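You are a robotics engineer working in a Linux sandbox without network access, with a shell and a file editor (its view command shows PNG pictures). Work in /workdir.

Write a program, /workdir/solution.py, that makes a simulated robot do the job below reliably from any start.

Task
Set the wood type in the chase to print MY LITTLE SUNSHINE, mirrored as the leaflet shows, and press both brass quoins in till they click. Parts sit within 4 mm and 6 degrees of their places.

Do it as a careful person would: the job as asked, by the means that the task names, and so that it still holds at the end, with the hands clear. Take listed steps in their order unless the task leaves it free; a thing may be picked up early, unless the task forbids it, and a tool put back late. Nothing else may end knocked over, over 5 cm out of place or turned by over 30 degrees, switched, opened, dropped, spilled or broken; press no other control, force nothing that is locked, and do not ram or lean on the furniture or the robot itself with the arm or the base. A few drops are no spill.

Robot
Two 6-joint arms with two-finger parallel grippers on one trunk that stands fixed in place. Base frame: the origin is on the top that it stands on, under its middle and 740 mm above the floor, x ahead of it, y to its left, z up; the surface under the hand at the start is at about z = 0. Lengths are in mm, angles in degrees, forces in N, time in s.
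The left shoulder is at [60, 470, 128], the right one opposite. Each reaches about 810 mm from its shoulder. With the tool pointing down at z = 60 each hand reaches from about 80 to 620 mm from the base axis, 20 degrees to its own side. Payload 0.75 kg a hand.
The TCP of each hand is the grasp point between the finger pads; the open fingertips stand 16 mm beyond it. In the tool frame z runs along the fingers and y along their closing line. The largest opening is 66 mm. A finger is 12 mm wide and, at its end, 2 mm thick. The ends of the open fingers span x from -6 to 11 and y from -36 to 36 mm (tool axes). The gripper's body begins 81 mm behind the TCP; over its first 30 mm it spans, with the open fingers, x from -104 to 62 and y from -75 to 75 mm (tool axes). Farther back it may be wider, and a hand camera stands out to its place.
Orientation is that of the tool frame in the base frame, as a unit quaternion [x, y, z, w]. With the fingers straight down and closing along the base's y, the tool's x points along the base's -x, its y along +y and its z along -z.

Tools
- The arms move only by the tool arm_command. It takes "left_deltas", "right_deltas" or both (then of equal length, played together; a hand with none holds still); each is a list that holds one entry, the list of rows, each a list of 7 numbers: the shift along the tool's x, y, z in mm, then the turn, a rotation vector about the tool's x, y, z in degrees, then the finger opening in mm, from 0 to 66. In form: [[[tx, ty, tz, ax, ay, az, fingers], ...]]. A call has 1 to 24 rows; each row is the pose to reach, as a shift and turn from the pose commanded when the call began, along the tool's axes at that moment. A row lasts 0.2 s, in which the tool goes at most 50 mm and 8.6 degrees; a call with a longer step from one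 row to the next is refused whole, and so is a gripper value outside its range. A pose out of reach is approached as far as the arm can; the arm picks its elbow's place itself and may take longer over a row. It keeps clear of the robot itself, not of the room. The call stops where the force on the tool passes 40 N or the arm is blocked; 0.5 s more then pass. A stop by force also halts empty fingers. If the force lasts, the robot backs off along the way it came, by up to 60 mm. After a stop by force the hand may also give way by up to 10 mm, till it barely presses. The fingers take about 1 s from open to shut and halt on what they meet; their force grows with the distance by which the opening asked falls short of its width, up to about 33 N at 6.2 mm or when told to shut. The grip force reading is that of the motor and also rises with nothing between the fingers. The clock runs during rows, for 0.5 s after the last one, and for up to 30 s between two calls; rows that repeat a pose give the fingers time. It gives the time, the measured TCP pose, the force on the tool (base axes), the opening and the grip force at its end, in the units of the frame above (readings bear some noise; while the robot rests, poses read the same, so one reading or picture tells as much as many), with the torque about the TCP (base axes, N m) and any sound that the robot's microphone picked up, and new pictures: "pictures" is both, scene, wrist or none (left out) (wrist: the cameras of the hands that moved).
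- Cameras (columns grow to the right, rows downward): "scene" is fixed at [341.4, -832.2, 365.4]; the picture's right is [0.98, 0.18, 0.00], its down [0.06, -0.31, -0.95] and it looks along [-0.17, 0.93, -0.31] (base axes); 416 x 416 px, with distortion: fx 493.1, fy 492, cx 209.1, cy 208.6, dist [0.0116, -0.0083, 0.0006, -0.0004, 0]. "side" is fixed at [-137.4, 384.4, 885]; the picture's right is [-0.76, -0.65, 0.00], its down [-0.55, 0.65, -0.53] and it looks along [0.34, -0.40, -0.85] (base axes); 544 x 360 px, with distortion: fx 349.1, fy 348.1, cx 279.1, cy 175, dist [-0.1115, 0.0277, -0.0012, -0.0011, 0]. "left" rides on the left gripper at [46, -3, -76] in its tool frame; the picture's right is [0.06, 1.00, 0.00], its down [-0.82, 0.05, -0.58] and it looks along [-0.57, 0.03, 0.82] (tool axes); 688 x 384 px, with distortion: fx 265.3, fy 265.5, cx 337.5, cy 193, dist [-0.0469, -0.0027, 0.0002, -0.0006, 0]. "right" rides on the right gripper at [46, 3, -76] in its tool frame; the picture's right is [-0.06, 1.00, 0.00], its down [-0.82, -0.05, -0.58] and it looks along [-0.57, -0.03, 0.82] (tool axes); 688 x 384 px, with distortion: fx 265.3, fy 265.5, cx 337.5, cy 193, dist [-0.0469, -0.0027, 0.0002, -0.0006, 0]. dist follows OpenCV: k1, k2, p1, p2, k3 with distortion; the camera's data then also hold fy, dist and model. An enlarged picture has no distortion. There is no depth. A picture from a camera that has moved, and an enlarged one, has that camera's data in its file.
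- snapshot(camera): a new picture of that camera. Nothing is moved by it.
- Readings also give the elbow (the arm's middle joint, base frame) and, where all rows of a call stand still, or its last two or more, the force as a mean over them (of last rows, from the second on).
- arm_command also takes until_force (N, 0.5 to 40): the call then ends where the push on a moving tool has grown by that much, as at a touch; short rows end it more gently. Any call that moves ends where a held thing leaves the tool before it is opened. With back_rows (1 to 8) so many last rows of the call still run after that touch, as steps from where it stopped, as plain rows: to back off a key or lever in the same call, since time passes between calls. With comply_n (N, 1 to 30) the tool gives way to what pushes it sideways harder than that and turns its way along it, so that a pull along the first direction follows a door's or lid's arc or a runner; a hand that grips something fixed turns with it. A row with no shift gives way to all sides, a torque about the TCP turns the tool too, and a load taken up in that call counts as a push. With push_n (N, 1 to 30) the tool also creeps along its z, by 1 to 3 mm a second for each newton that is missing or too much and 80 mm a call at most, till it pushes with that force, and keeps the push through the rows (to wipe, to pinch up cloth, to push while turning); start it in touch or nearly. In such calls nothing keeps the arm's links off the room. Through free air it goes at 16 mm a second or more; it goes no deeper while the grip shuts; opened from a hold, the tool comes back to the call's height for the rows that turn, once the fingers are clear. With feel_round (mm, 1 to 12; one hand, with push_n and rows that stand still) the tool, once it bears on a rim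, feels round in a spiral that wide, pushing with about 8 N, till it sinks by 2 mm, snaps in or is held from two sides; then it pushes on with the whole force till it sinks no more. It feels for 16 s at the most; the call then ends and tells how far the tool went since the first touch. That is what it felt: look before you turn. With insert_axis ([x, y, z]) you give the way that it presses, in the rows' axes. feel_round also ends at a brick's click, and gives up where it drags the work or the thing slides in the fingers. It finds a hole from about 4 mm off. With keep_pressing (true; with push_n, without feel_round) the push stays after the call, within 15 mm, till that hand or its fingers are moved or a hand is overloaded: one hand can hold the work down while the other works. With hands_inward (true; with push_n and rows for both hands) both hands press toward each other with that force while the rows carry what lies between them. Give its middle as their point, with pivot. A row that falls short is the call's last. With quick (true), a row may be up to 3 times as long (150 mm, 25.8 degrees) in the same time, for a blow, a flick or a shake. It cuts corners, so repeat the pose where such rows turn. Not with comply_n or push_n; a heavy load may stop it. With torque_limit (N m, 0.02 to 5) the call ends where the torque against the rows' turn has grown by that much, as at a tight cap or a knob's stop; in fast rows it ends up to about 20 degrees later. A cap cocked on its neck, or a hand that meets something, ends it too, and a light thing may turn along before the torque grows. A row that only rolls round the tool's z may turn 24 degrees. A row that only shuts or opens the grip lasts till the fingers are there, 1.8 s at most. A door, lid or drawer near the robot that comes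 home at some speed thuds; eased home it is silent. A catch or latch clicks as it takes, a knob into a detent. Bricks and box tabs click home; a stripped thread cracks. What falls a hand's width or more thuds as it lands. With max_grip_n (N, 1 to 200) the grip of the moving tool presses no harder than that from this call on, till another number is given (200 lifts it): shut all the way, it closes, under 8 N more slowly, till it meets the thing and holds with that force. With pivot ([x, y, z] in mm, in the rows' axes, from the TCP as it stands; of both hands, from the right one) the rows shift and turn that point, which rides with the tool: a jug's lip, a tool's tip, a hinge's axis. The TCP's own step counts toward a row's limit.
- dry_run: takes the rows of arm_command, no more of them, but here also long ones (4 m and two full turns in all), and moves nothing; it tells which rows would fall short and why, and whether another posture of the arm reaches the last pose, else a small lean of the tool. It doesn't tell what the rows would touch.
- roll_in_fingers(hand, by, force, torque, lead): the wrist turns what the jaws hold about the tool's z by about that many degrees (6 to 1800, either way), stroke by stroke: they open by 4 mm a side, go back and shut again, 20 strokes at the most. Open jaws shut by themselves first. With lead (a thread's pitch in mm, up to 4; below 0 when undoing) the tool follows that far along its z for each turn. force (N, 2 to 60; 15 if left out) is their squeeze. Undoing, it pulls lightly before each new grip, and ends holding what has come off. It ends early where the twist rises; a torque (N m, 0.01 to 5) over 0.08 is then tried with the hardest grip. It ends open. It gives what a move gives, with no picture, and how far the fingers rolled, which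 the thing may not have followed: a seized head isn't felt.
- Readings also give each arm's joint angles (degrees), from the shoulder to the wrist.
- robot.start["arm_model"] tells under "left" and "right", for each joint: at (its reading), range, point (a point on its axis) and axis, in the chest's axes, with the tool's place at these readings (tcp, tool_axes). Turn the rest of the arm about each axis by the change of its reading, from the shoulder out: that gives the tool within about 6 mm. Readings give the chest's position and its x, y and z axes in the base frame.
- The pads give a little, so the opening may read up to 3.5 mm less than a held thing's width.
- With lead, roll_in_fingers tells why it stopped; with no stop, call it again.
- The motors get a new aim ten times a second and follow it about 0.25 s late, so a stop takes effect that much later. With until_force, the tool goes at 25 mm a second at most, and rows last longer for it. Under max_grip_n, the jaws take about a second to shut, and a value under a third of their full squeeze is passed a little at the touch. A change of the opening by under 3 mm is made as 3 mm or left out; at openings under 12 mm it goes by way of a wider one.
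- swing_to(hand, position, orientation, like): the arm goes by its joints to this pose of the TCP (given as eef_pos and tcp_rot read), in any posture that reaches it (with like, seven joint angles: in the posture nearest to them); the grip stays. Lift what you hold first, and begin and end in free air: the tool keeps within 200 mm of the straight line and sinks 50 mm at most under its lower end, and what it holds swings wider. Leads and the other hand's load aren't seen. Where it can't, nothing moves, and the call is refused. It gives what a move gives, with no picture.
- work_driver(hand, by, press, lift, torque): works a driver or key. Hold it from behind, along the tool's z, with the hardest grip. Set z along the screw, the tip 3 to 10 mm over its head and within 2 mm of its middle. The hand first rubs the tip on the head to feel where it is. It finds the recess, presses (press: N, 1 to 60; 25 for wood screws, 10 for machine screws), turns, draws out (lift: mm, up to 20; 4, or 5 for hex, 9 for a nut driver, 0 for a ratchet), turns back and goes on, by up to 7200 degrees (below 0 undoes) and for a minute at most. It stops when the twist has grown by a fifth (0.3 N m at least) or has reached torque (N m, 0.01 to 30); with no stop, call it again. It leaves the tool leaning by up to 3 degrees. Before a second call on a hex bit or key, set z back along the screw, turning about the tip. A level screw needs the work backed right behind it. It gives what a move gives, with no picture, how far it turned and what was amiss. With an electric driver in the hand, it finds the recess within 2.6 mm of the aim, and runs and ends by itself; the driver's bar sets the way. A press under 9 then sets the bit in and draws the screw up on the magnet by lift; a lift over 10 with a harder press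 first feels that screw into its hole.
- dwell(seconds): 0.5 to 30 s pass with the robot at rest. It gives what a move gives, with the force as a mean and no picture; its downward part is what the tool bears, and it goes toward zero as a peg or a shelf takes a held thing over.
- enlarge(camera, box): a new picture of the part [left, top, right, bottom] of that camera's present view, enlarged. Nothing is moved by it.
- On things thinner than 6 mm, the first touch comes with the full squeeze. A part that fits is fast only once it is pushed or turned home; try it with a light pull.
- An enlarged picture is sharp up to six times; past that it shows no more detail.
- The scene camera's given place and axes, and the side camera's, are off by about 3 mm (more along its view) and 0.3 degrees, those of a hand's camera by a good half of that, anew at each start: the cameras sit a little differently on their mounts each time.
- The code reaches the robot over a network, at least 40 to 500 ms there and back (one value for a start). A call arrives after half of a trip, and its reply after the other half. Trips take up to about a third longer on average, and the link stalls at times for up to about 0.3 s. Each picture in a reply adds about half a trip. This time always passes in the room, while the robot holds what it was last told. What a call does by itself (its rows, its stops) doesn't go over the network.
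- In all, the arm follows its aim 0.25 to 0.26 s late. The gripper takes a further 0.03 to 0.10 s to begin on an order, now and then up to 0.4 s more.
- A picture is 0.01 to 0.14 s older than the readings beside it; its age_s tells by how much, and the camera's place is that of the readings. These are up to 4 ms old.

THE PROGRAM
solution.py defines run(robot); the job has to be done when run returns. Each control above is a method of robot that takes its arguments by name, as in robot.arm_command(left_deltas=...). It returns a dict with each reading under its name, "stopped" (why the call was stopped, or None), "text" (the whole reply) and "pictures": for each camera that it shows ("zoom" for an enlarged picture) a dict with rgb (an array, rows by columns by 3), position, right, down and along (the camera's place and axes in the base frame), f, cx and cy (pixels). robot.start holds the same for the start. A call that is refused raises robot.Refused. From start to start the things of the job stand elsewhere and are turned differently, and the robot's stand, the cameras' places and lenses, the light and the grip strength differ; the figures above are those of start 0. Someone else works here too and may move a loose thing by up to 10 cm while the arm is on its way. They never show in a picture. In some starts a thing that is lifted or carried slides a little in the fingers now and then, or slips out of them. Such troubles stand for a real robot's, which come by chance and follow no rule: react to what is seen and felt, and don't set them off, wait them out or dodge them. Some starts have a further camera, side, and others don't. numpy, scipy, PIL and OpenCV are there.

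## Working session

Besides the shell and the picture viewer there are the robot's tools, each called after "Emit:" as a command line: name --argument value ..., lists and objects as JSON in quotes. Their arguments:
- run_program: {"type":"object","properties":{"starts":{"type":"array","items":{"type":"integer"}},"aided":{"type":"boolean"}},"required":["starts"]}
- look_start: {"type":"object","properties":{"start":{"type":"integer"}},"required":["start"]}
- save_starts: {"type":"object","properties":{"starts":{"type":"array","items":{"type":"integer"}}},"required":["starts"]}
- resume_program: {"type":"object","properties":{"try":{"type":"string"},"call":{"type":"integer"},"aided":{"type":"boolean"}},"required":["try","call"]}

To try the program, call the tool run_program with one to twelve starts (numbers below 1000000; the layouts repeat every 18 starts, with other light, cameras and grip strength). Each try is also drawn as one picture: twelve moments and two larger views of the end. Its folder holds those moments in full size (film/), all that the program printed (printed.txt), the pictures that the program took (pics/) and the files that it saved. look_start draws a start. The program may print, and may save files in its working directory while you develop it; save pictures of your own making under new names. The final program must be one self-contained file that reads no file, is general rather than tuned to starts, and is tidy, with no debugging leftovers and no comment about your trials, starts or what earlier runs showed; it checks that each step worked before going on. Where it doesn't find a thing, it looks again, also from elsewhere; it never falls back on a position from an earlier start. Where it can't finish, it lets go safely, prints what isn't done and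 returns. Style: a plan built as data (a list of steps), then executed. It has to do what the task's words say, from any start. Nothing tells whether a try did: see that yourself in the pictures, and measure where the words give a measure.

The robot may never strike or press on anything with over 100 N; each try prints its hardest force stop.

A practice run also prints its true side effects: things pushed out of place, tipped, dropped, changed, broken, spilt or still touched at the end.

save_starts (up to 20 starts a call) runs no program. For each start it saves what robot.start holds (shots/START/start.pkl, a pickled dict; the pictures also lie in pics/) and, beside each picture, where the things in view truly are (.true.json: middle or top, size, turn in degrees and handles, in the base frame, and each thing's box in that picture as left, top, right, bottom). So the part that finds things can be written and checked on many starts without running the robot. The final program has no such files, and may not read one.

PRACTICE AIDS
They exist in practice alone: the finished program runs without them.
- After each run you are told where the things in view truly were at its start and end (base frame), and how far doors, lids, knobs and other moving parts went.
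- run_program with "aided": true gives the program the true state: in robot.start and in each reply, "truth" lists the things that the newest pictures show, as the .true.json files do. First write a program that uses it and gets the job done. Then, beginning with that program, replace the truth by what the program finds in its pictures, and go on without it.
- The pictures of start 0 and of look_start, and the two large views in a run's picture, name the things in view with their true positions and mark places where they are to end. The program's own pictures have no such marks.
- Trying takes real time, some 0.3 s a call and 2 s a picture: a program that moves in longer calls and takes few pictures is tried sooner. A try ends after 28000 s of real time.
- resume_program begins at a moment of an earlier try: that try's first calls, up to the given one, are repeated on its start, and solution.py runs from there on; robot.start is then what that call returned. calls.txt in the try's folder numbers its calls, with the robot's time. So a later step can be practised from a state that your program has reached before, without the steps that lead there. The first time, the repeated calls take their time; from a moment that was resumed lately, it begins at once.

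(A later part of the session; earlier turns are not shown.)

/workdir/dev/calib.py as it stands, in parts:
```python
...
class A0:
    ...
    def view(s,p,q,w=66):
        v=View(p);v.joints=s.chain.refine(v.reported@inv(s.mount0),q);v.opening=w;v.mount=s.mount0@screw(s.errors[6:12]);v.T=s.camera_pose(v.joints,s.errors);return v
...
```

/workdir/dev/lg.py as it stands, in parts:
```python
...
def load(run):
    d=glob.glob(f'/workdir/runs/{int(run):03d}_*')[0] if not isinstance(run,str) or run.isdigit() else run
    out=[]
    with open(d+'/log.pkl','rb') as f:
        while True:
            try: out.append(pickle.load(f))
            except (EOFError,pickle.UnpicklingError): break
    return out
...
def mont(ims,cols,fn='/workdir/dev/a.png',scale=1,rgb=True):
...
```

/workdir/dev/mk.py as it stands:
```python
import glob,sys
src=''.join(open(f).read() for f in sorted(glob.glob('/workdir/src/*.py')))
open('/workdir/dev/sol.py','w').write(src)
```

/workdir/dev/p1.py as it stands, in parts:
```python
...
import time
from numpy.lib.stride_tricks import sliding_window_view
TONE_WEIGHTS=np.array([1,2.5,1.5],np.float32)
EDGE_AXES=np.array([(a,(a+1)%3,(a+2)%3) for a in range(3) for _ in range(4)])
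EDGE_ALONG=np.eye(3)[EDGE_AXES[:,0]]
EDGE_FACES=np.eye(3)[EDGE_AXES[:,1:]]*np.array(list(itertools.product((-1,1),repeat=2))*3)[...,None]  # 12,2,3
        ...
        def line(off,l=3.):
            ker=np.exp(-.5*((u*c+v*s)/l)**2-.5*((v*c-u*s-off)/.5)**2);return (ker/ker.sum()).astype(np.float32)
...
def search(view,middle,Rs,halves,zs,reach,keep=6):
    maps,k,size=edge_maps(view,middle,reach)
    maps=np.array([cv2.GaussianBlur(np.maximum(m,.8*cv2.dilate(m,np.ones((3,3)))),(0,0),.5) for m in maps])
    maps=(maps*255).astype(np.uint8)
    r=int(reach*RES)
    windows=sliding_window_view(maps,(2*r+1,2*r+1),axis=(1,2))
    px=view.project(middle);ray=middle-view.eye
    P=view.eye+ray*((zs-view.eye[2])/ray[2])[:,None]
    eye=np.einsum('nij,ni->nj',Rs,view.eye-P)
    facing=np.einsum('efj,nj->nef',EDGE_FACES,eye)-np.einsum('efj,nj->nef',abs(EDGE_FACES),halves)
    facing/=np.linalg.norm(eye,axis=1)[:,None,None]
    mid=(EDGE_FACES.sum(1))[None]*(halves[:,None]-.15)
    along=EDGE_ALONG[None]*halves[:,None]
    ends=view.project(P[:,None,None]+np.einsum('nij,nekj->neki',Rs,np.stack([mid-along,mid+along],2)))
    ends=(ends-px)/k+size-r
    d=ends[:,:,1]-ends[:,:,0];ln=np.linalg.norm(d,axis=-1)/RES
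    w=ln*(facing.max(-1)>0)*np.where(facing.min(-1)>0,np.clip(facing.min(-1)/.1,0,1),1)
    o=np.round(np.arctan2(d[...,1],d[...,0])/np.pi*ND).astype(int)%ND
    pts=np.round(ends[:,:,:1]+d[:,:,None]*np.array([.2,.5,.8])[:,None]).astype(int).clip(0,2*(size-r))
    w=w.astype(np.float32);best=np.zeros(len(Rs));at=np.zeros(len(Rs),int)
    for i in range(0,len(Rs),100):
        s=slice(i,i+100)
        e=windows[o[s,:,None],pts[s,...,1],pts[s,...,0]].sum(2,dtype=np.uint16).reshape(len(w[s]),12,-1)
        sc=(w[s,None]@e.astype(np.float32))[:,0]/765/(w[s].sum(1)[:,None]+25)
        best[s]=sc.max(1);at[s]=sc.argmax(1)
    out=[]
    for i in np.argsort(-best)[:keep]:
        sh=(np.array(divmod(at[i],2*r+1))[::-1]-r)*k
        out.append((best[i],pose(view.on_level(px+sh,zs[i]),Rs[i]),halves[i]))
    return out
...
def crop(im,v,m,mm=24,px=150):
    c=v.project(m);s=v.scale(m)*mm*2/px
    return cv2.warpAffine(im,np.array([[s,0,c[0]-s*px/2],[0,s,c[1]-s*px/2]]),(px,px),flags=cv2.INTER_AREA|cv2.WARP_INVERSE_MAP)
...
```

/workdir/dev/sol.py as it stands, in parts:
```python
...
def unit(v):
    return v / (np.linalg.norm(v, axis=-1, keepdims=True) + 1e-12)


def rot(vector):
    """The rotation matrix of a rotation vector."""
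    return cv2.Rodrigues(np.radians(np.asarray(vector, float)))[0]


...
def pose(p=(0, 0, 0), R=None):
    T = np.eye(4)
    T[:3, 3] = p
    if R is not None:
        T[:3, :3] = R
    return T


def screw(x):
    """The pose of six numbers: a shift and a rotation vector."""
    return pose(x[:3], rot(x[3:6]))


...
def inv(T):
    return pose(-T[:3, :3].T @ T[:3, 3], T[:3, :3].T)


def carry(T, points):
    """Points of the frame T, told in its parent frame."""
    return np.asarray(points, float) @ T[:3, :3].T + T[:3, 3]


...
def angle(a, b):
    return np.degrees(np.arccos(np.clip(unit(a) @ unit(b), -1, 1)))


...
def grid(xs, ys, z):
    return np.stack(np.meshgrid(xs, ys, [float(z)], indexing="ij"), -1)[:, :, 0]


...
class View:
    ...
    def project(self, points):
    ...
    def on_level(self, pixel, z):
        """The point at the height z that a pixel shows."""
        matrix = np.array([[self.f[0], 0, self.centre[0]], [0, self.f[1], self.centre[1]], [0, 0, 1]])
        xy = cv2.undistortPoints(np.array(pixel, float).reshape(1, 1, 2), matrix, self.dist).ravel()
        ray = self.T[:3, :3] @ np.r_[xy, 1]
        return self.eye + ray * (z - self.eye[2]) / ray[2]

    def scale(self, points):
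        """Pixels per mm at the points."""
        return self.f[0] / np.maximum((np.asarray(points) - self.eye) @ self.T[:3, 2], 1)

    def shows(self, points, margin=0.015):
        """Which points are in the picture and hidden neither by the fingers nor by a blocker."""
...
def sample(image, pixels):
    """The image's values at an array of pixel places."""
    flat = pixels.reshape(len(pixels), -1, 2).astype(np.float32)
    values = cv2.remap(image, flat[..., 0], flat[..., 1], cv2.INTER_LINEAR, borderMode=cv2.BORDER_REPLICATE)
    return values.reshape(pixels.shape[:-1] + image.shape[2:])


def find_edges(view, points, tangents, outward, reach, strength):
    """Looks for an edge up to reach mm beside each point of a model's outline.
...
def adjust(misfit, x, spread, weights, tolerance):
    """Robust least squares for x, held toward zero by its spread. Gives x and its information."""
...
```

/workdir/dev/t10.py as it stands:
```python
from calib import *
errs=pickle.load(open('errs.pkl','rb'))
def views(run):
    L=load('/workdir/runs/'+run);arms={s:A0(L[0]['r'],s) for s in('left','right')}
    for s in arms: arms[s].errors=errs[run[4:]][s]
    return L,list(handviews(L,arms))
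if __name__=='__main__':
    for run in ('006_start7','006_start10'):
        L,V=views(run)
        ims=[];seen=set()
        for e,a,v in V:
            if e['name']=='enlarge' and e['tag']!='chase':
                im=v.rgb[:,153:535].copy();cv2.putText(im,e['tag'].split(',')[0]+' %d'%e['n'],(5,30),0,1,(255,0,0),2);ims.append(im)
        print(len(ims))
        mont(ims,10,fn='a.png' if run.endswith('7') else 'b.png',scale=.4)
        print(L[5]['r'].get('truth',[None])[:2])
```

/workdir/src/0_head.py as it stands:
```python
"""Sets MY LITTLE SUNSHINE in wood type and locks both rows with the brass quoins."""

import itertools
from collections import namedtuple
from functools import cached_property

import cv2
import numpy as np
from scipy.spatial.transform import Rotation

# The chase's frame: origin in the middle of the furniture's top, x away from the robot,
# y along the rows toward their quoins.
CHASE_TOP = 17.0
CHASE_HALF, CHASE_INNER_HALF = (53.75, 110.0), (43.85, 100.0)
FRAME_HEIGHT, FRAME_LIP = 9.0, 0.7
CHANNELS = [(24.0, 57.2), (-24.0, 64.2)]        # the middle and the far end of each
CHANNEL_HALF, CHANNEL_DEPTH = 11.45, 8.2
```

View /workdir/dev/a.png

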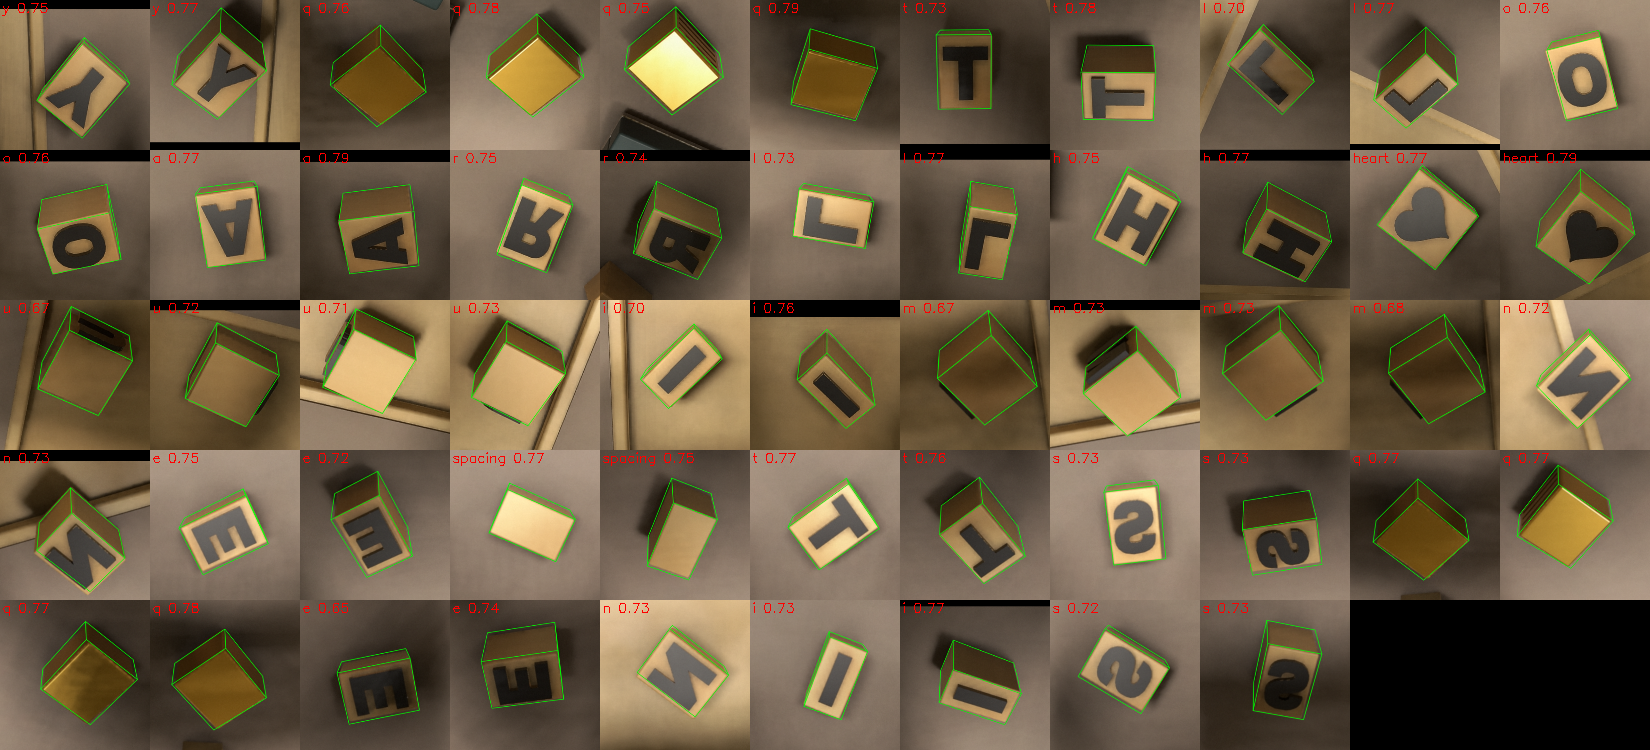

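```bash
cd /workdir/dev; cat > p2.py <<'E'
from p1 import *
BEV=0.1
def outline(half,eye):
    rows=[]
    for al,f in zip(EDGE_ALONG,EDGE_FACES):
        facing=(f@eye-abs(f)@half)/np.linalg.norm(eye)
        if facing.max()<=0 or 0<facing.min()<.1: continue
        l=al@half
        for t in np.linspace(-1,1,9)*(l-1.5)/l: rows.append((f.sum(0)+al*t,al,f.sum(0)))
    return [np.array(c) for c in zip(*rows)]
def fit(v,T0,half0,spread):
    x=np.zeros(9)
    for reach in (1.5,1,.8):
        T=T0@screw(x);half=half0+x[6:]
        u,tg,out=outline(half,carry(inv(T),v.eye));R=T[:3,:3]
        found,across,score=find_edges(v,carry(T,u*half),tg@R.T,out@R.T,reach,lambda c:np.linalg.norm(c*TONE_WEIGHTS,axis=-1))
        w=np.clip(score/.02,0,1)**2;sc=v.scale(T[:3,3])
        def mis(x):
            T=T0@screw(x);h=half0+x[6:]
            return np.r_[((v.project(carry(T,u*h-BEV*out))-found)*across).sum(1), (T[2,3]-h[2]-(T0[2,3]-half0[2]))*10]
        x,I=adjust(mis,x,spread,np.r_[w,10],max(.15*reach*sc,.4))
    return T0@screw(x),half0+x[6:],np.median(abs(mis(x)))/sc
if __name__=='__main__':
    res=pickle.load(open('p1.pkl','rb'));VV={r:{e['n']:(e,v) for e,a,v in views(r)[1]} for r in ('006_start7','006_start10')}
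    D={};out=[]
    for run,n,name,tl,z,o in res:
        e,v=VV[run][n]
        T,h,m=fit(v,o[0][1],o[0][2],[3,3,3,1,1,5,1,1,1])
        ang=angle(v.eye-T[:3,3],Z)
        D.setdefault(name+('' if tl=='0' else tl),[]).append('%.1f,%.1f,%.1f(%d° %.2f)'%(*(2*h),ang,m));out.append((run,n,name,tl,T,h))
    for k in sorted(D): print(k,'  '.join(D[k]))
    pickle.dump(out,open('p2.pkl','wb'))
E
python p2.py
```

```text
a 17.6,21.0,22.8(8° 0.02)  17.6,21.7,21.7(25° 0.02)  17.5,21.3,22.8(10° 0.02)  17.4,21.6,22.1(24° 0.02)
e 14.3,21.7,22.0(9° 0.01)  14.8,21.8,21.1(23° 0.02)  14.5,21.5,24.3(11° 0.03)  14.6,21.8,21.1(26° 0.02)  13.6,21.1,23.8(9° 0.03)  14.6,21.6,20.8(25° 0.04)
h 16.4,20.9,23.6(9° 0.02)  16.3,21.6,21.3(25° 0.03)  15.4,21.6,22.2(9° 0.02)  16.8,21.3,22.1(25° 0.02)
heart 20.5,21.6,22.4(7° 0.03)  20.7,21.6,21.6(23° 0.03)  20.4,21.5,22.7(9° 0.03)  20.8,21.5,21.2(23° 0.03)
i 11.2,21.1,24.0(7° 0.02)  11.8,21.6,21.5(22° 0.05)  11.4,20.5,25.3(8° 0.03)  11.7,21.5,21.6(28° 0.02)  11.7,21.5,21.8(8° 0.01)  11.7,20.8,23.5(9° 0.02)  11.8,21.5,21.6(24° 0.02)
l 13.0,21.8,21.7(8° 0.03)  13.4,21.8,21.2(25° 0.04)  12.5,21.7,22.3(7° 0.02)  13.8,21.7,21.2(24° 0.01)  12.7,21.6,22.1(8° 0.02)  13.8,21.5,21.9(25° 0.02)
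l90 13.9,21.4,21.0(27° 0.04)  13.6,21.1,22.6(26° 0.05)
m30 12.2,24.1,20.8(26° 0.07)  20.9,21.2,11.5(25° 0.24)  21.3,22.0,10.2(25° 0.06)  20.3,21.9,20.5(25° 0.12)
m90 21.4,21.6,19.4(26° 0.06)  21.1,21.6,19.1(28° 0.07)  21.2,21.6,19.6(25° 0.04)  21.4,21.6,19.3(27° 0.05)
n 16.7,22.1,25.0(9° 0.04)  17.2,22.9,21.5(24° 0.11)  15.2,21.5,21.5(7° 0.03)  14.9,21.1,25.0(9° 0.03)  16.5,21.8,20.6(24° 0.07)  16.1,22.9,16.0(8° 0.07)
o 16.7,21.1,22.4(9° 0.01)  16.6,21.6,21.4(26° 0.02)  16.5,21.3,22.8(11° 0.02)  16.6,21.7,21.4(25° 0.02)
q90 19.5,21.4,16.0(31° 0.06)  19.4,21.4,15.3(29° 0.09)  19.3,21.3,15.0(27° 0.08)  19.6,20.6,15.8(30° 0.03)  19.5,21.6,16.5(29° 0.07)  19.9,21.4,15.2(28° 0.11)  19.5,21.5,15.8(27° 0.05)  19.6,21.5,16.4(29° 0.05)  19.6,21.5,15.4(31° 0.06)  18.9,20.4,24.6(26° 0.28)  11.9,21.5,21.2(29° 0.13)  19.4,21.5,15.5(34° 0.06)  21.4,22.0,15.7(31° 0.06)  13.7,21.0,15.7(26° 0.07)  19.2,21.7,15.9(30° 0.03)  19.5,21.7,15.8(33° 0.05)
r 15.6,21.0,23.1(9° 0.01)  15.9,21.6,20.6(25° 0.03)  15.3,20.7,24.4(10° 0.02)  14.7,21.8,21.7(23° 0.02)
s 14.7,20.8,23.5(8° 0.02)  14.9,21.8,20.6(26° 0.03)  14.3,21.5,23.4(7° 0.03)  14.8,21.5,22.6(23° 0.03)  14.6,21.5,22.8(9° 0.02)  14.7,21.7,21.0(25° 0.03)  14.7,21.6,22.0(9° 0.01)  14.5,21.4,21.5(27° 0.03)
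spacing 13.4,21.6,20.5(8° 0.01)  13.6,21.4,20.6(24° 0.03)  13.7,21.1,21.5(9° 0.01)  13.7,21.5,19.5(23° 0.03)
t 15.6,21.0,23.2(7° 0.02)  15.8,21.6,20.7(25° 0.02)  15.1,21.3,24.0(9° 0.02)  15.7,21.6,21.7(25° 0.03)  15.7,21.4,21.9(9° 0.01)  15.7,21.6,21.2(23° 0.03)  15.0,21.0,25.5(9° 0.03)  15.7,21.6,21.7(24° 0.05)
u 15.3,20.6,24.5(9° 0.03)  15.7,21.6,20.8(23° 0.04)
u90 21.1,20.8,19.3(27° 0.09)  21.5,21.1,16.1(26° 0.02)  21.2,21.7,15.7(27° 0.05)  21.6,21.2,15.8(27° 0.03)
y 17.5,21.4,21.4(9° 0.02)  17.6,21.5,21.0(24° 0.03)  17.3,21.4,24.0(10° 0.03)  17.8,21.8,21.0(27° 0.01)
```

```bash
cd /workdir/dev; cat > p3.py <<'E'
import p2
from p2 import *
p2.BEV=0.28
W=dict(m=19,y=18,l=14,i=12,t=16,e=15,s=15,u=16,n=17,h=17,heart=21,o=17,a=18,r=16)
out=pickle.load(open('p2.pkl','rb'));VV={r:{e['n']:(e,v) for e,a,v in views(r)[1]} for r in ('006_start7','006_start10')}
ims=[];G={}
for run,n,name,tl,T,h in out:
    e,v=VV[run][n]
    if tl=='0' and name in W and angle(v.eye-T[:3,3],Z)<15:
        h=np.array([W[name]/2,11,10.75]);T=T.copy();T[2,3]=(7 if T[2,3]>15 else 0)+10.75
        T,h,m=fit(v,T,h,[3,3,3,1,1,5,.01,.01,.01])
        g=grid(np.arange(-11,11.01,.1),np.arange(-11.5,11.51,.1),12.25).transpose(1,0,2)[::-1]
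        im=sample(v.rgb,v.project(carry(T,g)));G.setdefault(name,[]).append(im)
for k in G:
    for im in G[k][:2]: ims.append(im)
pickle.dump(G,open('G.pkl','wb'))
for n in (23,232): 
    e,v=VV['006_start7'][n];m=np.array([*map(float,e['tag'].split(',')[1:3]),15]);ims.append(np.clip(crop(v.rgb,v,m,18,221)*1.5,0,255).astype(np.uint8))
mont(ims,8,scale=.8)
E
python p3.py
```

```text
(no output)
```

View /workdir/dev/a.png

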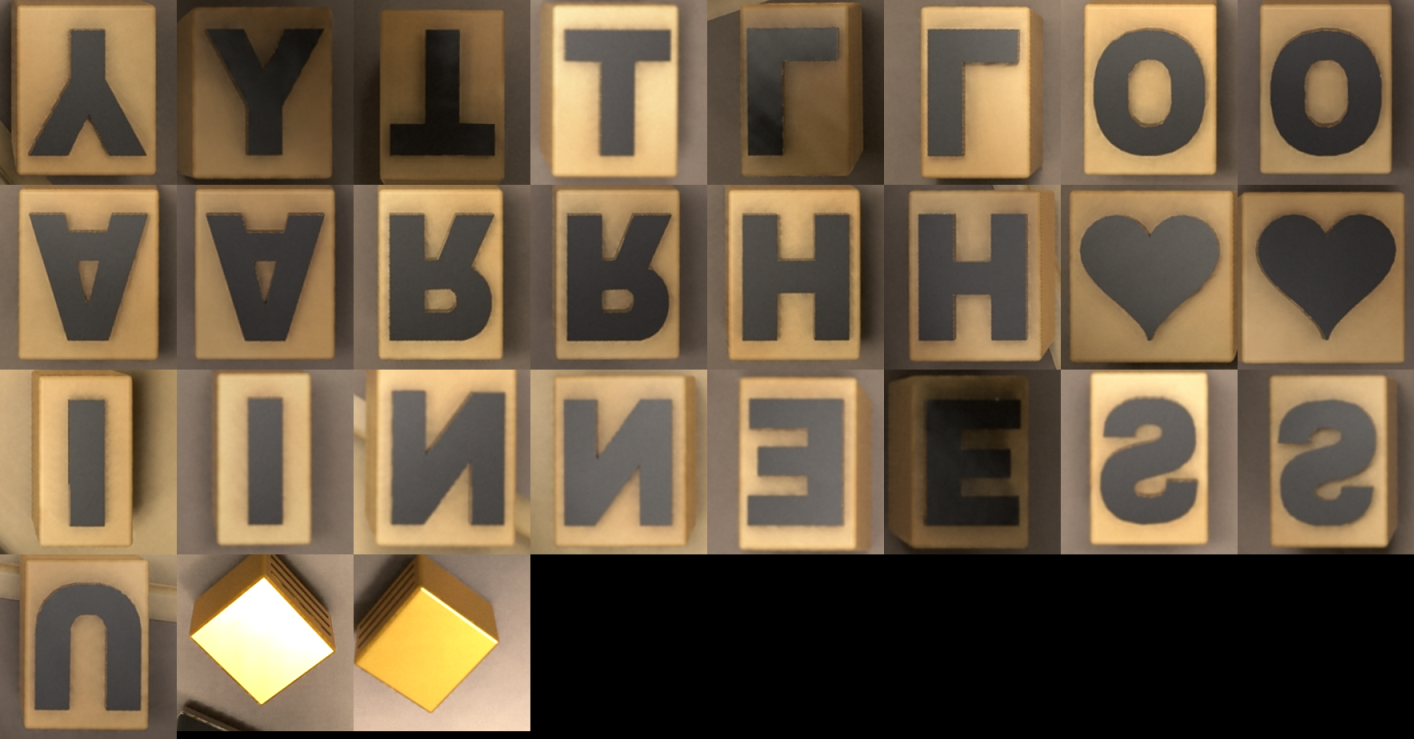

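```bash
cd /workdir/dev; cat > p4.py <<'E'
from p2 import *
import p2
p2.BEV=.28
G=pickle.load(open('G.pkl','rb'))
pick=dict(y=(0,2),t=(1,0),l=(1,2),o=(0,0),a=(0,2),r=(0,2),h=(0,0),heart=(0,0),i=(1,0),n=(1,0),e=(0,0),s=(0,0),u=(0,2))
for k,(i,r) in pick.items():
    im=np.rot90(G[k][i],r).astype(np.float32);R=cv2.GaussianBlur(im[...,0]-.5*im[...,2],(0,0),.7)
    c=R[35:-35,50:-50];th=(np.percentile(c,10)+np.percentile(R[12:28,70:-70],50))/2
    m=(R<th).astype(np.uint8);n,lab,st,_=cv2.connectedComponentsWithStats(m)
    j=max((j for j in range(1,n) if st[j,0]>2 and st[j,1]>2 and st[j,0]+st[j,2]<219),key=lambda j:st[j,4]);m=(lab==j).astype(np.uint8)
    cs,_=cv2.findContours(m,cv2.RETR_LIST,cv2.CHAIN_APPROX_NONE)
    cx,cy=st[j,0]+(st[j,2]-1)/2,st[j,1]+(st[j,3]-1)/2
    print(k,'size',st[j,2:4]/10,'off',(cx-110)/10,(115-cy)/10)
    for c in cs:
        if len(c)>20: p=cv2.approxPolyDP(c,2.0,True)[:,0];print('   ',' '.join('%d,%d'%(round(x-cx),round(cy-y)) for x,y in p))
# S orientation
ims=[np.rot90(g,r) for g in G['s'] for r in (0,2)]
L,V=views('005_start4');M=[t for e in L for t in e['r'].get('truth',[]) if ' m ' in t['name']]
print(M[:1])
mont(ims,8,scale=.7)
E
python p4.py; grep -h -A12 '"letter m' ../shots/4/pics/000_side.true.json | tr -d '\n ' | head -c 300
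```

```text
y size [14.7 15.8] off 0.1 0.05
    -72,78 -71,72 -22,-16 -21,-78 19,-78 23,-16 65,58 73,78 25,78 5,40 0,36 -7,42 -19,68 -27,78
t size [13.3 15.8] off -0.1 -0.05
    -64,78 -65,40 -30,38 -23,36 -22,-76 18,-78 22,36 28,40 65,40 65,78
l size [11.4 16.1] off -0.05 0.1
    54,79 20,80 10,77 10,-32 -4,-37 -54,-37 -56,-79 56,-79
o size [14.2 15.9] off 0.05 0.0
    -8,40 8,40 16,36 22,29 26,17 26,-21 20,-32 10,-38 -12,-37 -20,-28 -24,-20 -26,15 -16,33
    -8,79 -30,74 -46,64 -58,50 -68,25 -70,-19 -60,-50 -42,-69 -16,-79 14,-79 30,-75 46,-66 60,-49 70,-15 70,15 64,41 46,64 20,77
a size [14.7 15.9] off 0.0 0.0
    -1,19 9,0 10,-18 -11,-20 -8,3
    -24,79 -59,-23 -73,-78 -31,-78 -24,-59 -9,-56 23,-58 29,-76 34,-79 72,-78 26,78
r size [13.1 15.9] off 0.1 0.0
    -18,32 -7,41 12,41 17,36 18,22 14,16 -10,15 -18,22
    -48,70 -57,59 -62,46 -63,21 -57,5 -40,-15 -65,-77 -20,-78 0,-30 6,-23 18,-25 22,-78 63,-78 64,78 -28,79
h size [13.7 16. ] off 0.1 -0.05
    66,78 23,78 22,26 10,22 -13,22 -19,26 -23,78 -66,78 -67,-78 -24,-78 -20,-22 -16,-20 15,-20 22,-22 24,-78 66,-78
heart size [17.6 15.8] off 0.05 -0.05
    -56,76 -76,62 -86,46 -88,34 -84,18 -70,-6 -32,-40 -8,-64 -4,-76 2,-78 26,-48 58,-20 76,0 86,24 86,46 70,68 52,76 28,76 14,68 0,56 -12,68 -28,76
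i size [ 4.6 16. ] off 0.05 0.05
    -18,80 -22,78 -22,-78 20,-78 22,-46 20,78
n size [13.8 16. ] off -0.05 -0.05
    -66,78 -68,-78 -30,-80 8,-30 22,-18 26,-34 28,-78 66,-78 68,-44 66,78 28,78 -4,34 -22,16 -26,36 -26,76 -42,80
e size [12.1 16. ] off 0.0 -0.05
    -57,78 -57,42 -24,40 10,40 14,36 12,20 -45,20 -46,-16 9,-18 13,-22 14,-38 6,-42 -59,-42 -59,-78 57,-78 60,-28 60,76 55,80
s size [12.2 15.9] off -0.05 0.1
    -24,77 -40,68 -48,60 -54,49 -56,31 -20,29 -16,32 -12,41 -2,45 12,43 16,37 14,32 8,27 -36,15 -52,1 -60,-14 -58,-45 -52,-58 -32,-74 -10,-79 26,-76 40,-70 54,-58 60,-43 60,-25 24,-22 20,-34 6,-42 -12,-40 -16,-37 -16,-32 -8,-24 36,-11 52,4 58,20 56,50 50,61 32,74 18,79
u size [13.4 16. ] off 0.05 0.05
    -66,78 -66,-22 -58,-52 -40,-70 -18,-78 16,-80 42,-70 54,-58 64,-38 66,-2 66,76 24,76 22,-26 10,-40 -8,-40 -18,-34 -22,-26 -22,78
[]
{"time_s":0.0,"things":[{"name":"lettermtypeblock","centre":[299.0,-260.0,19.0],"size":[19.0,22.0,23.0],"yaw":39.0,"tilt":0,"foot_top_z":[7.0,30.0],"box":[375,214,385,223]},{"name":"letterytypeblock","centre":[354.0,-203.0,19.0],"size":[18.0,22.0,23.0],"yaw":-131.0,"tilt":0,"foot_top_z":[7.0,30.0],"
```

View /workdir/dev/a.png

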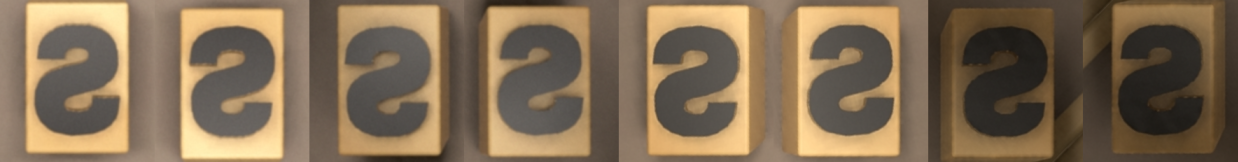

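```bash
cd /workdir; python - <<'E'
s=open('src/0_head.py').read()
s=s.replace("from scipy.spatial.transform import Rotation\n","from numpy.lib.stride_tricks import sliding_window_view\nfrom scipy.spatial.transform import Rotation\n")
s+='''
# Each kind of part: its width, the height of its body, how far the dark marks on its face stand
# out, and their outlines in 0.1 mm, mirrored as they are on the block.
PART_LENGTH, BEVEL = 22.0, 0.28
SHAPES = {
    "M": (19, 21.5, 1.5, "-79,79 -79,-79 -38,-79 -38,10 -14,-45 14,-45 38,10 38,-79 79,-79 79,79 32,79 0,10 -32,79"),
    "Y": (18, 21.5, 1.5, "-74,79 -22,-15 -22,-79 22,-79 22,-15 74,79 26,79 0,34 -26,79"),
    "L": (14, 21.5, 1.5, "56,79 11,79 11,-37 -56,-37 -56,-79 56,-79"),
    "I": (12, 21.5, 1.5, "-22,79 -22,-79 22,-79 22,79"),
    "T": (16, 21.5, 1.5, "-66,79 -66,38 -22,38 -22,-79 22,-79 22,38 66,38 66,79"),
    "E": (15, 21.5, 1.5, "-59,79 -59,41 15,41 15,19 -46,19 -46,-19 15,-19 15,-41 -59,-41 -59,-79 59,-79 59,79"),
    "S": (15, 21.5, 1.5, "-20,79 -41,69 -55,54 -59,27 -21,25 -15,39 0,43 15,38 13,28 -36,13 -53,-1 -60,-18 "
                         "-57,-46 -45,-66 -20,-79 20,-79 41,-69 55,-54 59,-27 21,-25 15,-39 0,-43 -15,-38 "
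                         "-13,-28 36,-13 53,1 60,18 57,46 45,66 20,79"),
    "U": (16, 21.5, 1.5, "-66,79 -66,-28 -57,-55 -41,-70 -17,-79 17,-79 41,-70 57,-55 66,-28 66,79 23,79 "
                         "23,-25 10,-40 -10,-40 -23,-25 -23,79"),
    "N": (17, 21.5, 1.5, "-68,79 -68,-79 -29,-79 26,-11 26,-79 68,-79 68,79 29,79 -26,11 -26,79"),
    "H": (17, 21.5, 1.5, "67,79 23,79 23,21 -23,21 -23,79 -67,79 -67,-79 -23,-79 -23,-21 23,-21 23,-79 67,-79"),
    "heart": (21, 21.5, 1.5, "-54,77 -74,65 -88,38 -80,8 -58,-19 -27,-46 0,-79 27,-46 58,-19 80,8 88,38 74,65 "
                             "54,77 28,77 13,68 0,54 -13,68 -28,77"),
    "O": (17, 21.5, 1.5, "-17,79 -45,66 -61,48 -71,18 -71,-18 -61,-48 -45,-66 -17,-79 17,-79 45,-66 61,-48 71,-18 "
                         "71,18 61,48 45,66 17,79; -9,39 9,39 25,22 25,-22 9,-39 -9,-39 -25,-22 -25,22"),
    "R": (16, 21.5, 1.5, "-28,79 -49,70 -63,46 -63,21 -57,5 -40,-15 -65,-79 -20,-79 2,-25 21,-25 21,-79 64,-79 "
                         "64,79; -19,31 -8,41 19,41 19,15 -11,15"),
    "A": (18, 21.5, 1.5, "-25,79 -74,-79 -30,-79 -23,-58 23,-58 30,-79 74,-79 25,79; 0,22 12,-20 -12,-20"),
    "blank": (14, 20.0, 0.0, ""),
    "quoin": (16, 20.0, 0.0, "-48,90 -48,-90 -32,-90 -32,90; -8,90 -8,-90 8,-90 8,90; 32,90 32,-90 48,-90 48,90"),
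}
'''
open('src/0_head.py','w').write(s)
E
cat > src/d_parts.py <<'E'


# ======================================================================================
# Parts: boxes with dark marks on one face. A part's frame has its origin in the middle of
# the body, x along its width, y toward the top of the letter and z out of the face.
# ======================================================================================

TONE_WEIGHTS = np.array([1, 2.5, 1.5], np.float32)
EDGE_ALONG = np.repeat(np.eye(3), 4, 0)
EDGE_FACES = np.array([[s * np.roll(e, 1), t * np.roll(e, 2)]
                       for e in np.eye(3) for s in (-1, 1) for t in (-1, 1)])
CUBE_TURNS = Rotation.create_group("O").as_matrix().round()
CORNERS = np.array(list(itertools.product((-1, 1), repeat=3)))


class Kind:
    """The shape of one kind of part."""

    def __init__(self, name, width, height, relief, marks):
        self.name, self.relief = name, relief
        self.half = np.array([width, PART_LENGTH, height]) / 2
        self.marks = [np.array([corner.split(",") for corner in ring.split()], float) / 10
                      for ring in marks.split(";") if ring]

    @cached_property
    def template(self):
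        """The face at two pixels per mm, bright where it is bare."""
        wide = int(self.half[0] * 2 - 2)
        image = np.full((41 * 4, (2 * wide + 1) * 4), 255, np.uint8)
        middle = (np.array(image.shape[::-1]) - 1) / 2
        cv2.fillPoly(image, [np.int32(np.round(ring * 8 + middle)) for ring in self.marks], 0)
        return cv2.resize(image, None, fx=0.25, fy=0.25, interpolation=cv2.INTER_AREA).astype(np.float32)

    @cached_property
    def mark_outline(self):
        """Points on the marks' edges, with tangents and outward directions."""
        rows = []
        for ring in self.marks:
            for a, b in zip(ring, np.roll(ring, -1, 0)):
                length = np.linalg.norm(b - a)
                along, count = np.r_[(b - a) / length, 0], int(length / 2.2)
                for t in (np.arange(count) + 0.5) / max(count, 1):
                    point = np.r_[a + t * (b - a), self.half[2] + self.relief]
                    rows.append((point, along, np.cross(along, Z)))
        return [np.array(column) for column in zip(*rows)]


KINDS = {name: Kind(name, *shape) for name, shape in SHAPES.items()}

# What a picture shows of a part. Kind is None where no marks were read. Share tells how much of the
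# box's outline was found, match how well the marks agree.
Part = namedtuple("Part", "kind T half share match")


def facing(half, eye):
    """How squarely the two faces beside each edge of a box look at the eye (in the box's frame)."""
    reach = np.einsum("efj,...j->...ef", EDGE_FACES, eye) - np.einsum("efj,...j->...ef", abs(EDGE_FACES), half)
    return reach / np.linalg.norm(eye, axis=-1)[..., None, None]


def edge_maps(view, middle, size, directions=24):
    """For each direction, how surely an edge runs that way: maps around a point, two pixels per mm."""
    step = view.scale(middle) / 2
    offsets = np.arange(-size, size + 1) * step
    pixels = view.project(middle) + np.stack(np.meshgrid(offsets, offsets), -1)
    tones = sample(cv2.GaussianBlur(view.tones, (0, 0), 0.55 * step), pixels) * TONE_WEIGHTS
    gx, gy = cv2.Sobel(tones, -1, 1, 0, scale=1 / 8), cv2.Sobel(tones, -1, 0, 1, scale=1 / 8)
    inside = ((pixels > 0) & (pixels < view.size - 1)).all(-1)
    u, v = np.meshgrid(np.arange(-6, 7), np.arange(-6, 7))

    def stroke(c, s, length, beside=0.0):
        kernel = np.exp(-0.5 * ((u * c + v * s) / length) ** 2 - 2 * (v * c - u * s - beside) ** 2)
        return (kernel / kernel.sum()).astype(np.float32)

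    maps = []
    for turn in np.arange(directions, dtype=np.float32) * np.pi / directions:
        c, s = np.cos(turn), np.sin(turn)
        across = np.linalg.norm(cv2.filter2D(gy * c - gx * s, -1, stroke(c, s, 3)), axis=2)
        along = cv2.filter2D(np.linalg.norm(gx * c + gy * s, axis=2), -1, stroke(c, s, 3))
        flanks = cv2.filter2D(across, -1, (stroke(c, s, 0.6, -2.2) + stroke(c, s, 0.6, 2.2)) / 2)
        ridge = np.maximum(across - flanks, 0) ** 2
        sure = ridge / (ridge + (0.003 + 0.7 * along) ** 2) * inside
        maps.append(cv2.GaussianBlur(np.maximum(sure, 0.8 * cv2.dilate(sure, None)), (0, 0), 0.5))
    return (np.array(maps) * 255).astype(np.uint8), step


def search_boxes(view, middle, reach, boxes, keep=4):
    """Slides boxes (axes, half sizes, height of the middle) over a picture. Gives the best distinct ones."""
    axes, halves, heights = (np.array(column, float) for column in zip(*boxes))
    slack, size = int(2 * reach), int(2 * reach) + 52
    maps, step = edge_maps(view, middle, size)
    windows = sliding_window_view(maps, (2 * slack + 1,) * 2, axis=(1, 2))
    pixel, ray = view.project(middle), middle - view.eye
    places = view.eye + ray * ((heights - view.eye[2]) / ray[2])[:, None]
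    faces = facing(halves, np.einsum("nij,ni->nj", axes, view.eye - places))
    centres, along = EDGE_FACES.sum(1) * (halves[:, None] - BEVEL), EDGE_ALONG * halves[:, None]
    ends = np.einsum("nij,nekj->neki", axes, np.stack([centres - along, centres + along], 2))
    ends = (view.project(places[:, None, None] + ends) - pixel) / step + size - slack
    run = ends[:, :, 1] - ends[:, :, 0]
    plain = np.where(faces.min(-1) > 0, np.minimum(faces.min(-1) / 0.1, 1), faces.max(-1) > 0)
    weights = (np.linalg.norm(run, axis=-1) * plain).astype(np.float32)
    weights /= 765 * (weights.sum(1, keepdims=True) + 50)
    way = np.round(np.arctan2(run[..., 1], run[..., 0]) / np.pi * len(maps)).astype(int) % len(maps)
    spots = np.round(ends[:, :, :1] + run[:, :, None] * [[0.2], [0.5], [0.8]]).astype(int).clip(0, 104)
    best, where = np.zeros(len(axes)), np.zeros(len(axes), int)
    for first in range(0, len(axes), 60):
        some = slice(first, first + 60)
        sure = windows[way[some, :, None], spots[some, ..., 1], spots[some, ..., 0]].sum(2, dtype=np.uint16)
        scores = (weights[some, None] @ sure.reshape(len(sure), 12, -1).astype(np.float32))[:, 0]
        best[some], where[some] = scores.max(1), scores.argmax(1)
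    found = []
    for i in np.argsort(-best)[:150]:
        shift = (np.array(divmod(where[i], 2 * slack + 1))[::-1] - slack) * step
        T = pose(view.on_level(pixel + shift, heights[i]), axes[i])
        corners = view.project(carry(T, CORNERS * halves[i])) / (2 * step)
        if all(np.linalg.norm(corners[:, None] - other, axis=-1).min(1).max() > 2.5 for *_, other in found):
            found.append((best[i], T, halves[i], corners))
            if len(found) == keep:
                break
    return [box[:3] for box in found]


def resting_boxes(levels, widths, tilts=(0,)):
    """Boxes of these widths in every way that they can stand, lie or lean on these levels."""
    boxes = []
    for tilt in tilts:
        for lean in range(0, 360, 30) if tilt else [0]:
            for yaw in range(0, 180, 6 if tilt else 4):
                R = rot(rot(Z * lean) @ X * tilt) @ rot(Z * yaw)
                for width in widths:
                    for half in ([width / 2, 11, 10.6], [10.5, 11, width / 2]):
                        boxes += [(R, half, level + abs(R[2]) @ half) for level in levels]
    return boxes


def box_outline(half, eye):
    """Points on the edges of a box that stand out as seen from the eye, in half sizes."""
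    rows = []
    for along, faces, seen in zip(EDGE_ALONG, EDGE_FACES, facing(half, eye)):
        if seen.max() > 0 and not 0 < seen.min() < 0.1:
            for t in np.linspace(-1, 1, 9) * (1 - 1.5 / (along @ half)):
                rows.append((faces.sum(0) + along * t, along, faces.sum(0)))
    return [np.array(column) for column in zip(*rows)]


def fit_part(view, guess, half, spread, kind=None, reaches=(1.5, 1, 0.8)):
    """Fits the edges of a box, and of its marks if the kind is known. Else its size is fitted too."""
    x = np.zeros(9)
    spread = np.r_[spread, [1e-3 if kind else 1.0] * 3]
    for reach in reaches:
        T = guess @ screw(x)
        eye, R = carry(inv(T), view.eye), T[:3, :3]
        points, tangents, outward = box_outline(half + x[6:], eye)
        bevel, marks = BEVEL * outward, np.zeros(len(points), bool)
        if kind and kind.marks and unit(eye - Z * half[2])[2] > 0.3:
            more = kind.mark_outline
            points, tangents, outward, bevel, marks = (np.concatenate(pair) for pair in zip(
                (points, tangents, outward, bevel, marks),
                (more[0] / half, more[1], more[2], 0 * more[2], np.ones(len(more[0]), bool))))
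        seen = view.shows(carry(T, points * half), 0.004)
        if seen.sum() < 20:
            return None
        points, bevel, marks = points[seen], bevel[seen], marks[seen]

        def placed(x):
            return carry(guess @ screw(x), points * (half + x[6:]) - bevel)

        def strength(change):
            return np.where(marks[:, None], change @ [0.5, 1.5, 1.5], np.linalg.norm(change * TONE_WEIGHTS, axis=-1))

        found, across, score = find_edges(view, placed(x), tangents[seen] @ R.T, outward[seen] @ R.T, reach, strength)
        scale = view.scale(T[:3, 3])

        def misfit(x):
            return ((view.project(placed(x)) - found) * across).sum(1)

        x, _ = adjust(misfit, x, spread, np.clip(score / 0.015, 0, 1) ** 2, max(0.2 * reach * scale, 0.4))
    good = (np.abs(misfit(x)) < max(0.8, 0.25 * scale)) & (score > 0.008)
    T = guess @ screw(x)
    match = match_face(view, T, kind, 0)[0] if kind else 0.0
    return Part(kind, T, half + x[6:], good[~marks].sum() / max((~marks).sum(), 25), match)


def match_face(view, T, kind, slack):
    """How well the picture shows a kind's marks at the pose T, shifted by up to slack half mm; and the shift."""
    face = carry(T, Z * (kind.half[2] + kind.relief))
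    if not kind.marks or unit(view.eye - face) @ T[:3, 2] < 0.3:
        return 0.0, np.zeros(3)
    xs, ys = (np.arange(-(n // 2) - slack, n // 2 + slack + 1) / 2 for n in kind.template.shape[::-1])
    points = face + grid(xs, ys, 0).transpose(1, 0, 2) @ T[:3, :3].T
    bare = sample(view.smooth, view.project(points)) @ np.float32([1, 0, -0.7])
    if bare.std() < 0.08 * bare.mean():
        return 0.0, np.zeros(3)
    match = cv2.matchTemplate(bare, kind.template, cv2.TM_CCOEFF_NORMED)
    row, column = np.unravel_index(match.argmax(), match.shape)
    return float(match.max()), np.array([column - slack, row - slack, 0]) / 2


def name_box(view, box):
    """The part that a fitted box is, if the picture shows its marks."""
    guesses = []
    for turn in CUBE_TURNS:
        for kind in KINDS.values():
            if np.abs(abs(turn.T) @ box.half - kind.half).max() < 1.8:
                T = box.T @ pose(R=turn)
                T = T @ pose(Z * (abs(turn[:, 2]) @ box.half - kind.half[2]))
                match, shift = match_face(view, T, kind, 3)
                guesses.append((match, T @ pose(shift), kind))
    guesses.sort(key=lambda guess: -guess[0])
    parts = [fit_part(view, T, kind.half, (3, 3, 3, 4, 4, 4), kind) for match, T, kind in guesses[:2] if match > 0.5]
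    return max((part for part in parts if part and part.match > 0.75), key=lambda part: part.match, default=None)


def read_part(view, middle, reach, levels):
    """The part near a point, named if its marks show; None if no box is there."""
    plain = []
    for widths, tilts in (((12, 14, 16, 18, 20), (0,)), ((13, 16, 19), (13, 26, 39))):
        found = search_boxes(view, middle, reach, resting_boxes(levels, widths, tilts))
        for score, T, half in found:
            box = score > max(0.45, found[0][0] - 0.08) and fit_part(view, T, half, (2, 2, 2, 3, 3, 4))
            if box:
                named = name_box(view, box)
                if named and named.share > 0.5:
                    return named
                plain.append(box)
        if found[0][0] < 0.4 or any(box.share > 0.8 for box in plain):
            break
    return max((box for box in plain if box.share > 0.6), key=lambda box: box.share, default=None)
E
cd dev; python mk.py; cat > p5.py <<'E'
from t10 import *
import time
def drawbox(im,v,T,half,col=(0,255,0)):
    for al,f,s in zip(EDGE_ALONG,EDGE_FACES,facing(half,carry(inv(T),v.eye))):
        if s.max()>0:
            m=f.sum(0)*half;p=v.project(carry(T,[m-al*half,m+al*half]))
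            cv2.line(im,*[tuple(int(x) for x in q*16) for q in p],col,1,cv2.LINE_AA,4)
def crop(im,v,m,mm=24,px=150):
    c=v.project(m);s=v.scale(m)*mm*2/px
    return cv2.warpAffine(im,np.array([[s,0,c[0]-s*px/2],[0,s,c[1]-s*px/2]]),(px,px),flags=cv2.INTER_AREA|cv2.WARP_INVERSE_MAP)
if __name__=='__main__':
  ims=[]
  for run in ('006_start7','006_start10'):
    L,V=views(run);o=[]
    for e,a,v in V:
        if e['name']=='enlarge' and e['tag']!='chase':
            n,x,y,tl=e['tag'].split(',');m=np.array([float(x),float(y),15])
            z=7 if -88<m[0]-250<222 and abs(m[1])<335 else 0;m[2]=z+10
            t0=time.time();p=read_part(v,m,8,[z]);dt=time.time()-t0
            if p: o.append('%s%s>%s s%.2f m%.2f z%.1f t%.0f %.1fs'%(n,tl if tl!='0' else '',p.kind and p.kind.name,p.share,p.match,p.T[2,3]-abs(p.T[2,:3])@p.half-z,np.degrees(np.arccos(abs(p.T[2,:3]).max())),dt))
            else: o.append(n+tl+'>none %.1f'%dt)
            if tl!='0' or not p or not p.kind or p.share<.8:
                im=v.rgb.copy()
                if p: drawbox(im,v,p.T,p.half)
                im=crop(im,v,m,px=130);cv2.putText(im,'%s %d'%(n,e['n']),(2,12),0,.45,(255,0,0),1);ims.append(im)
    print(' | '.join(o))
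  mont(ims,11)
E
python p5.py
```

```text
y>Y s1.00 m0.97 z-0.9 t1 0.2s | y>Y s0.96 m0.91 z-0.9 t0 0.2s | q90>None s0.95 m0.00 z-1.9 t2 0.1s | q90>None s0.98 m0.00 z-1.5 t2 0.1s | q90>None s0.90 m0.00 z-0.6 t3 0.1s | q90>None s0.92 m0.00 z1.2 t1 0.4s | t>T s1.00 m0.95 z-0.2 t0 0.1s | t>T s1.00 m0.89 z-0.7 t0 0.1s | l>L s0.91 m0.95 z1.1 t1 0.1s | l>L s0.91 m0.96 z0.3 t0 0.2s | o>O s0.96 m0.97 z0.1 t0 0.2s | o>O s0.98 m0.93 z-0.2 t1 0.2s | a>A s0.93 m0.98 z0.3 t0 0.2s | a>A s0.98 m0.93 z0.5 t1 0.2s | r>R s1.00 m0.98 z0.1 t0 0.2s | r>R s0.90 m0.83 z-0.2 t0 0.2s | l>L s0.85 m0.98 z0.0 t1 0.1s | l>L s0.97 m0.95 z0.5 t0 0.2s | h>H s0.96 m0.98 z-0.7 t1 0.2s | h>H s0.90 m0.91 z-0.0 t0 0.2s | heart>heart s1.00 m0.98 z0.8 t1 0.1s | heart>heart s0.86 m0.95 z0.3 t0 0.1s | u90>None s0.91 m0.00 z-0.4 t3 0.2s | u90>None s0.98 m0.00 z-0.4 t1 0.2s | u90>None s0.84 m0.00 z-0.0 t0 0.3s | u90>None s0.91 m0.00 z1.1 t0 0.2s | i>I s1.00 m0.97 z-2.3 t2 0.1s | i>I s0.90 m0.96 z0.3 t1 0.1s | m90>None s0.77 m0.00 z1.3 t1 0.5s | m90>None s0.89 m0.00 z-0.9 t1 0.1s | m90>None s0.98 m0.00 z-0.1 t1 0.1s | m90>None s0.86 m0.00 z-0.1 t1 0.1s | n>N s0.89 m0.98 z6.1 t2 0.2s | n>N s0.83 m0.95 z7.3 t0 0.2s | e>E s0.91 m0.98 z1.0 t0 0.2s | e>E s0.96 m0.91 z1.0 t0 0.2s | spacing>None s1.00 m0.00 z-0.1 t1 0.1s | spacing>None s0.91 m0.00 z-0.2 t1 0.1s | t>T s0.96 m0.98 z-0.2 t1 0.2s | t>T s0.95 m0.93 z0.5 t0 0.2s | s>S s0.85 m0.97 z0.9 t0 0.2s | s>S s0.97 m0.91 z0.3 t0 0.2s | q90>None s0.91 m0.00 z-2.1 t3 0.1s | q90>None s0.91 m0.00 z2.0 t3 0.5s | q90>None s0.86 m0.00 z-0.6 t1 0.1s | q90>None s0.96 m0.00 z-2.1 t2 0.1s | e>E s0.97 m0.89 z1.6 t0 0.1s | e>E s1.00 m0.92 z0.4 t1 0.1s | n>N s0.93 m0.98 z-1.5 t1 0.1s | i>I s0.94 m0.98 z-1.7 t5 0.1s | i>I s0.94 m0.89 z0.0 t0 0.1s | s>S s1.00 m0.96 z1.3 t5 0.1s | s>S s0.94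 m0.83 z1.5 t0 0.1s
i>I s1.00 m0.98 z-0.1 t0 0.1s | e>E s0.89 m0.98 z-0.6 t0 0.1s | e>E s0.95 m0.88 z-0.6 t0 0.2s | q90>None s0.93 m0.00 z-1.5 t1 0.1s | q90>None s0.81 m0.00 z0.7 t26 0.4s | q90>None s0.81 m0.00 z-0.5 t24 0.5s | q90>None s0.81 m0.00 z-2.8 t2 0.1s | u>U s0.89 m0.98 z-0.9 t2 0.1s | u>U s0.95 m0.91 z0.3 t0 0.2s | h>H s0.98 m0.97 z0.6 t0 0.1s | h>H s1.00 m0.91 z-0.0 t0 0.2s | o>O s1.00 m0.98 z-0.3 t0 0.1s | o>O s0.97 m0.92 z-0.1 t0 0.1s | t>T s1.00 m0.97 z-0.1 t0 0.1s | t>T s0.95 m0.95 z-0.2 t0 0.2s | l>L s0.87 m0.99 z-0.1 t0 0.1s | l>L s0.98 m0.94 z0.4 t0 0.2s | a>A s1.00 m0.98 z0.2 t0 0.1s | a>A s0.98 m0.92 z0.3 t0 0.1s | i>I s0.93 m0.98 z0.5 t1 0.1s | i>I s1.00 m0.88 z0.2 t0 0.1s | r>R s0.91 m0.98 z-0.6 t1 0.1s | r>R s0.97 m0.91 z0.1 t0 0.1s | heart>heart s1.00 m0.98 z0.0 t0 0.1s | heart>heart s1.00 m0.97 z0.2 t0 0.2s | l90>None s0.98 m0.00 z-0.2 t1 0.1s | l90>None s0.98 m0.00 z-1.1 t1 0.1s | m30>none 0.1 | m30>none 0.1 | m30>none 0.1 | m30>none 0.1 | spacing>None s1.00 m0.00 z-0.3 t1 0.1s | spacing>None s0.95 m0.00 z0.2 t1 0.1s | n>N s0.89 m0.98 z-0.8 t2 0.1s | n>N s0.90 m0.94 z-0.0 t0 0.2s | t>T s1.00 m0.98 z-0.8 t5 0.1s | t>T s0.96 m0.94 z0.4 t0 0.2s | s>S s0.98 m0.96 z0.7 t0 0.1s | s>S s0.95 m0.89 z0.1 t1 0.2s | n>N s1.00 m0.97 z-2.7 t5 0.1s | s>S s1.00 m0.91 z0.6 t1 0.1s | s>S s0.94 m0.81 z-0.7 t0 0.2s | q90>None s0.93 m0.00 z-1.5 t1 0.2s | q90>None s0.76 m0.00 z-0.1 t28 0.4s | q90>None s0.99 m0.00 z-1.5 t1 0.1s | q90>None s0.98 m0.00 z-1.7 t1 0.1s | y>Y s1.00 m0.90 z0.6 t0 0.1s | y>Y s0.98 m0.90 z0.3 t0 0.2s
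```

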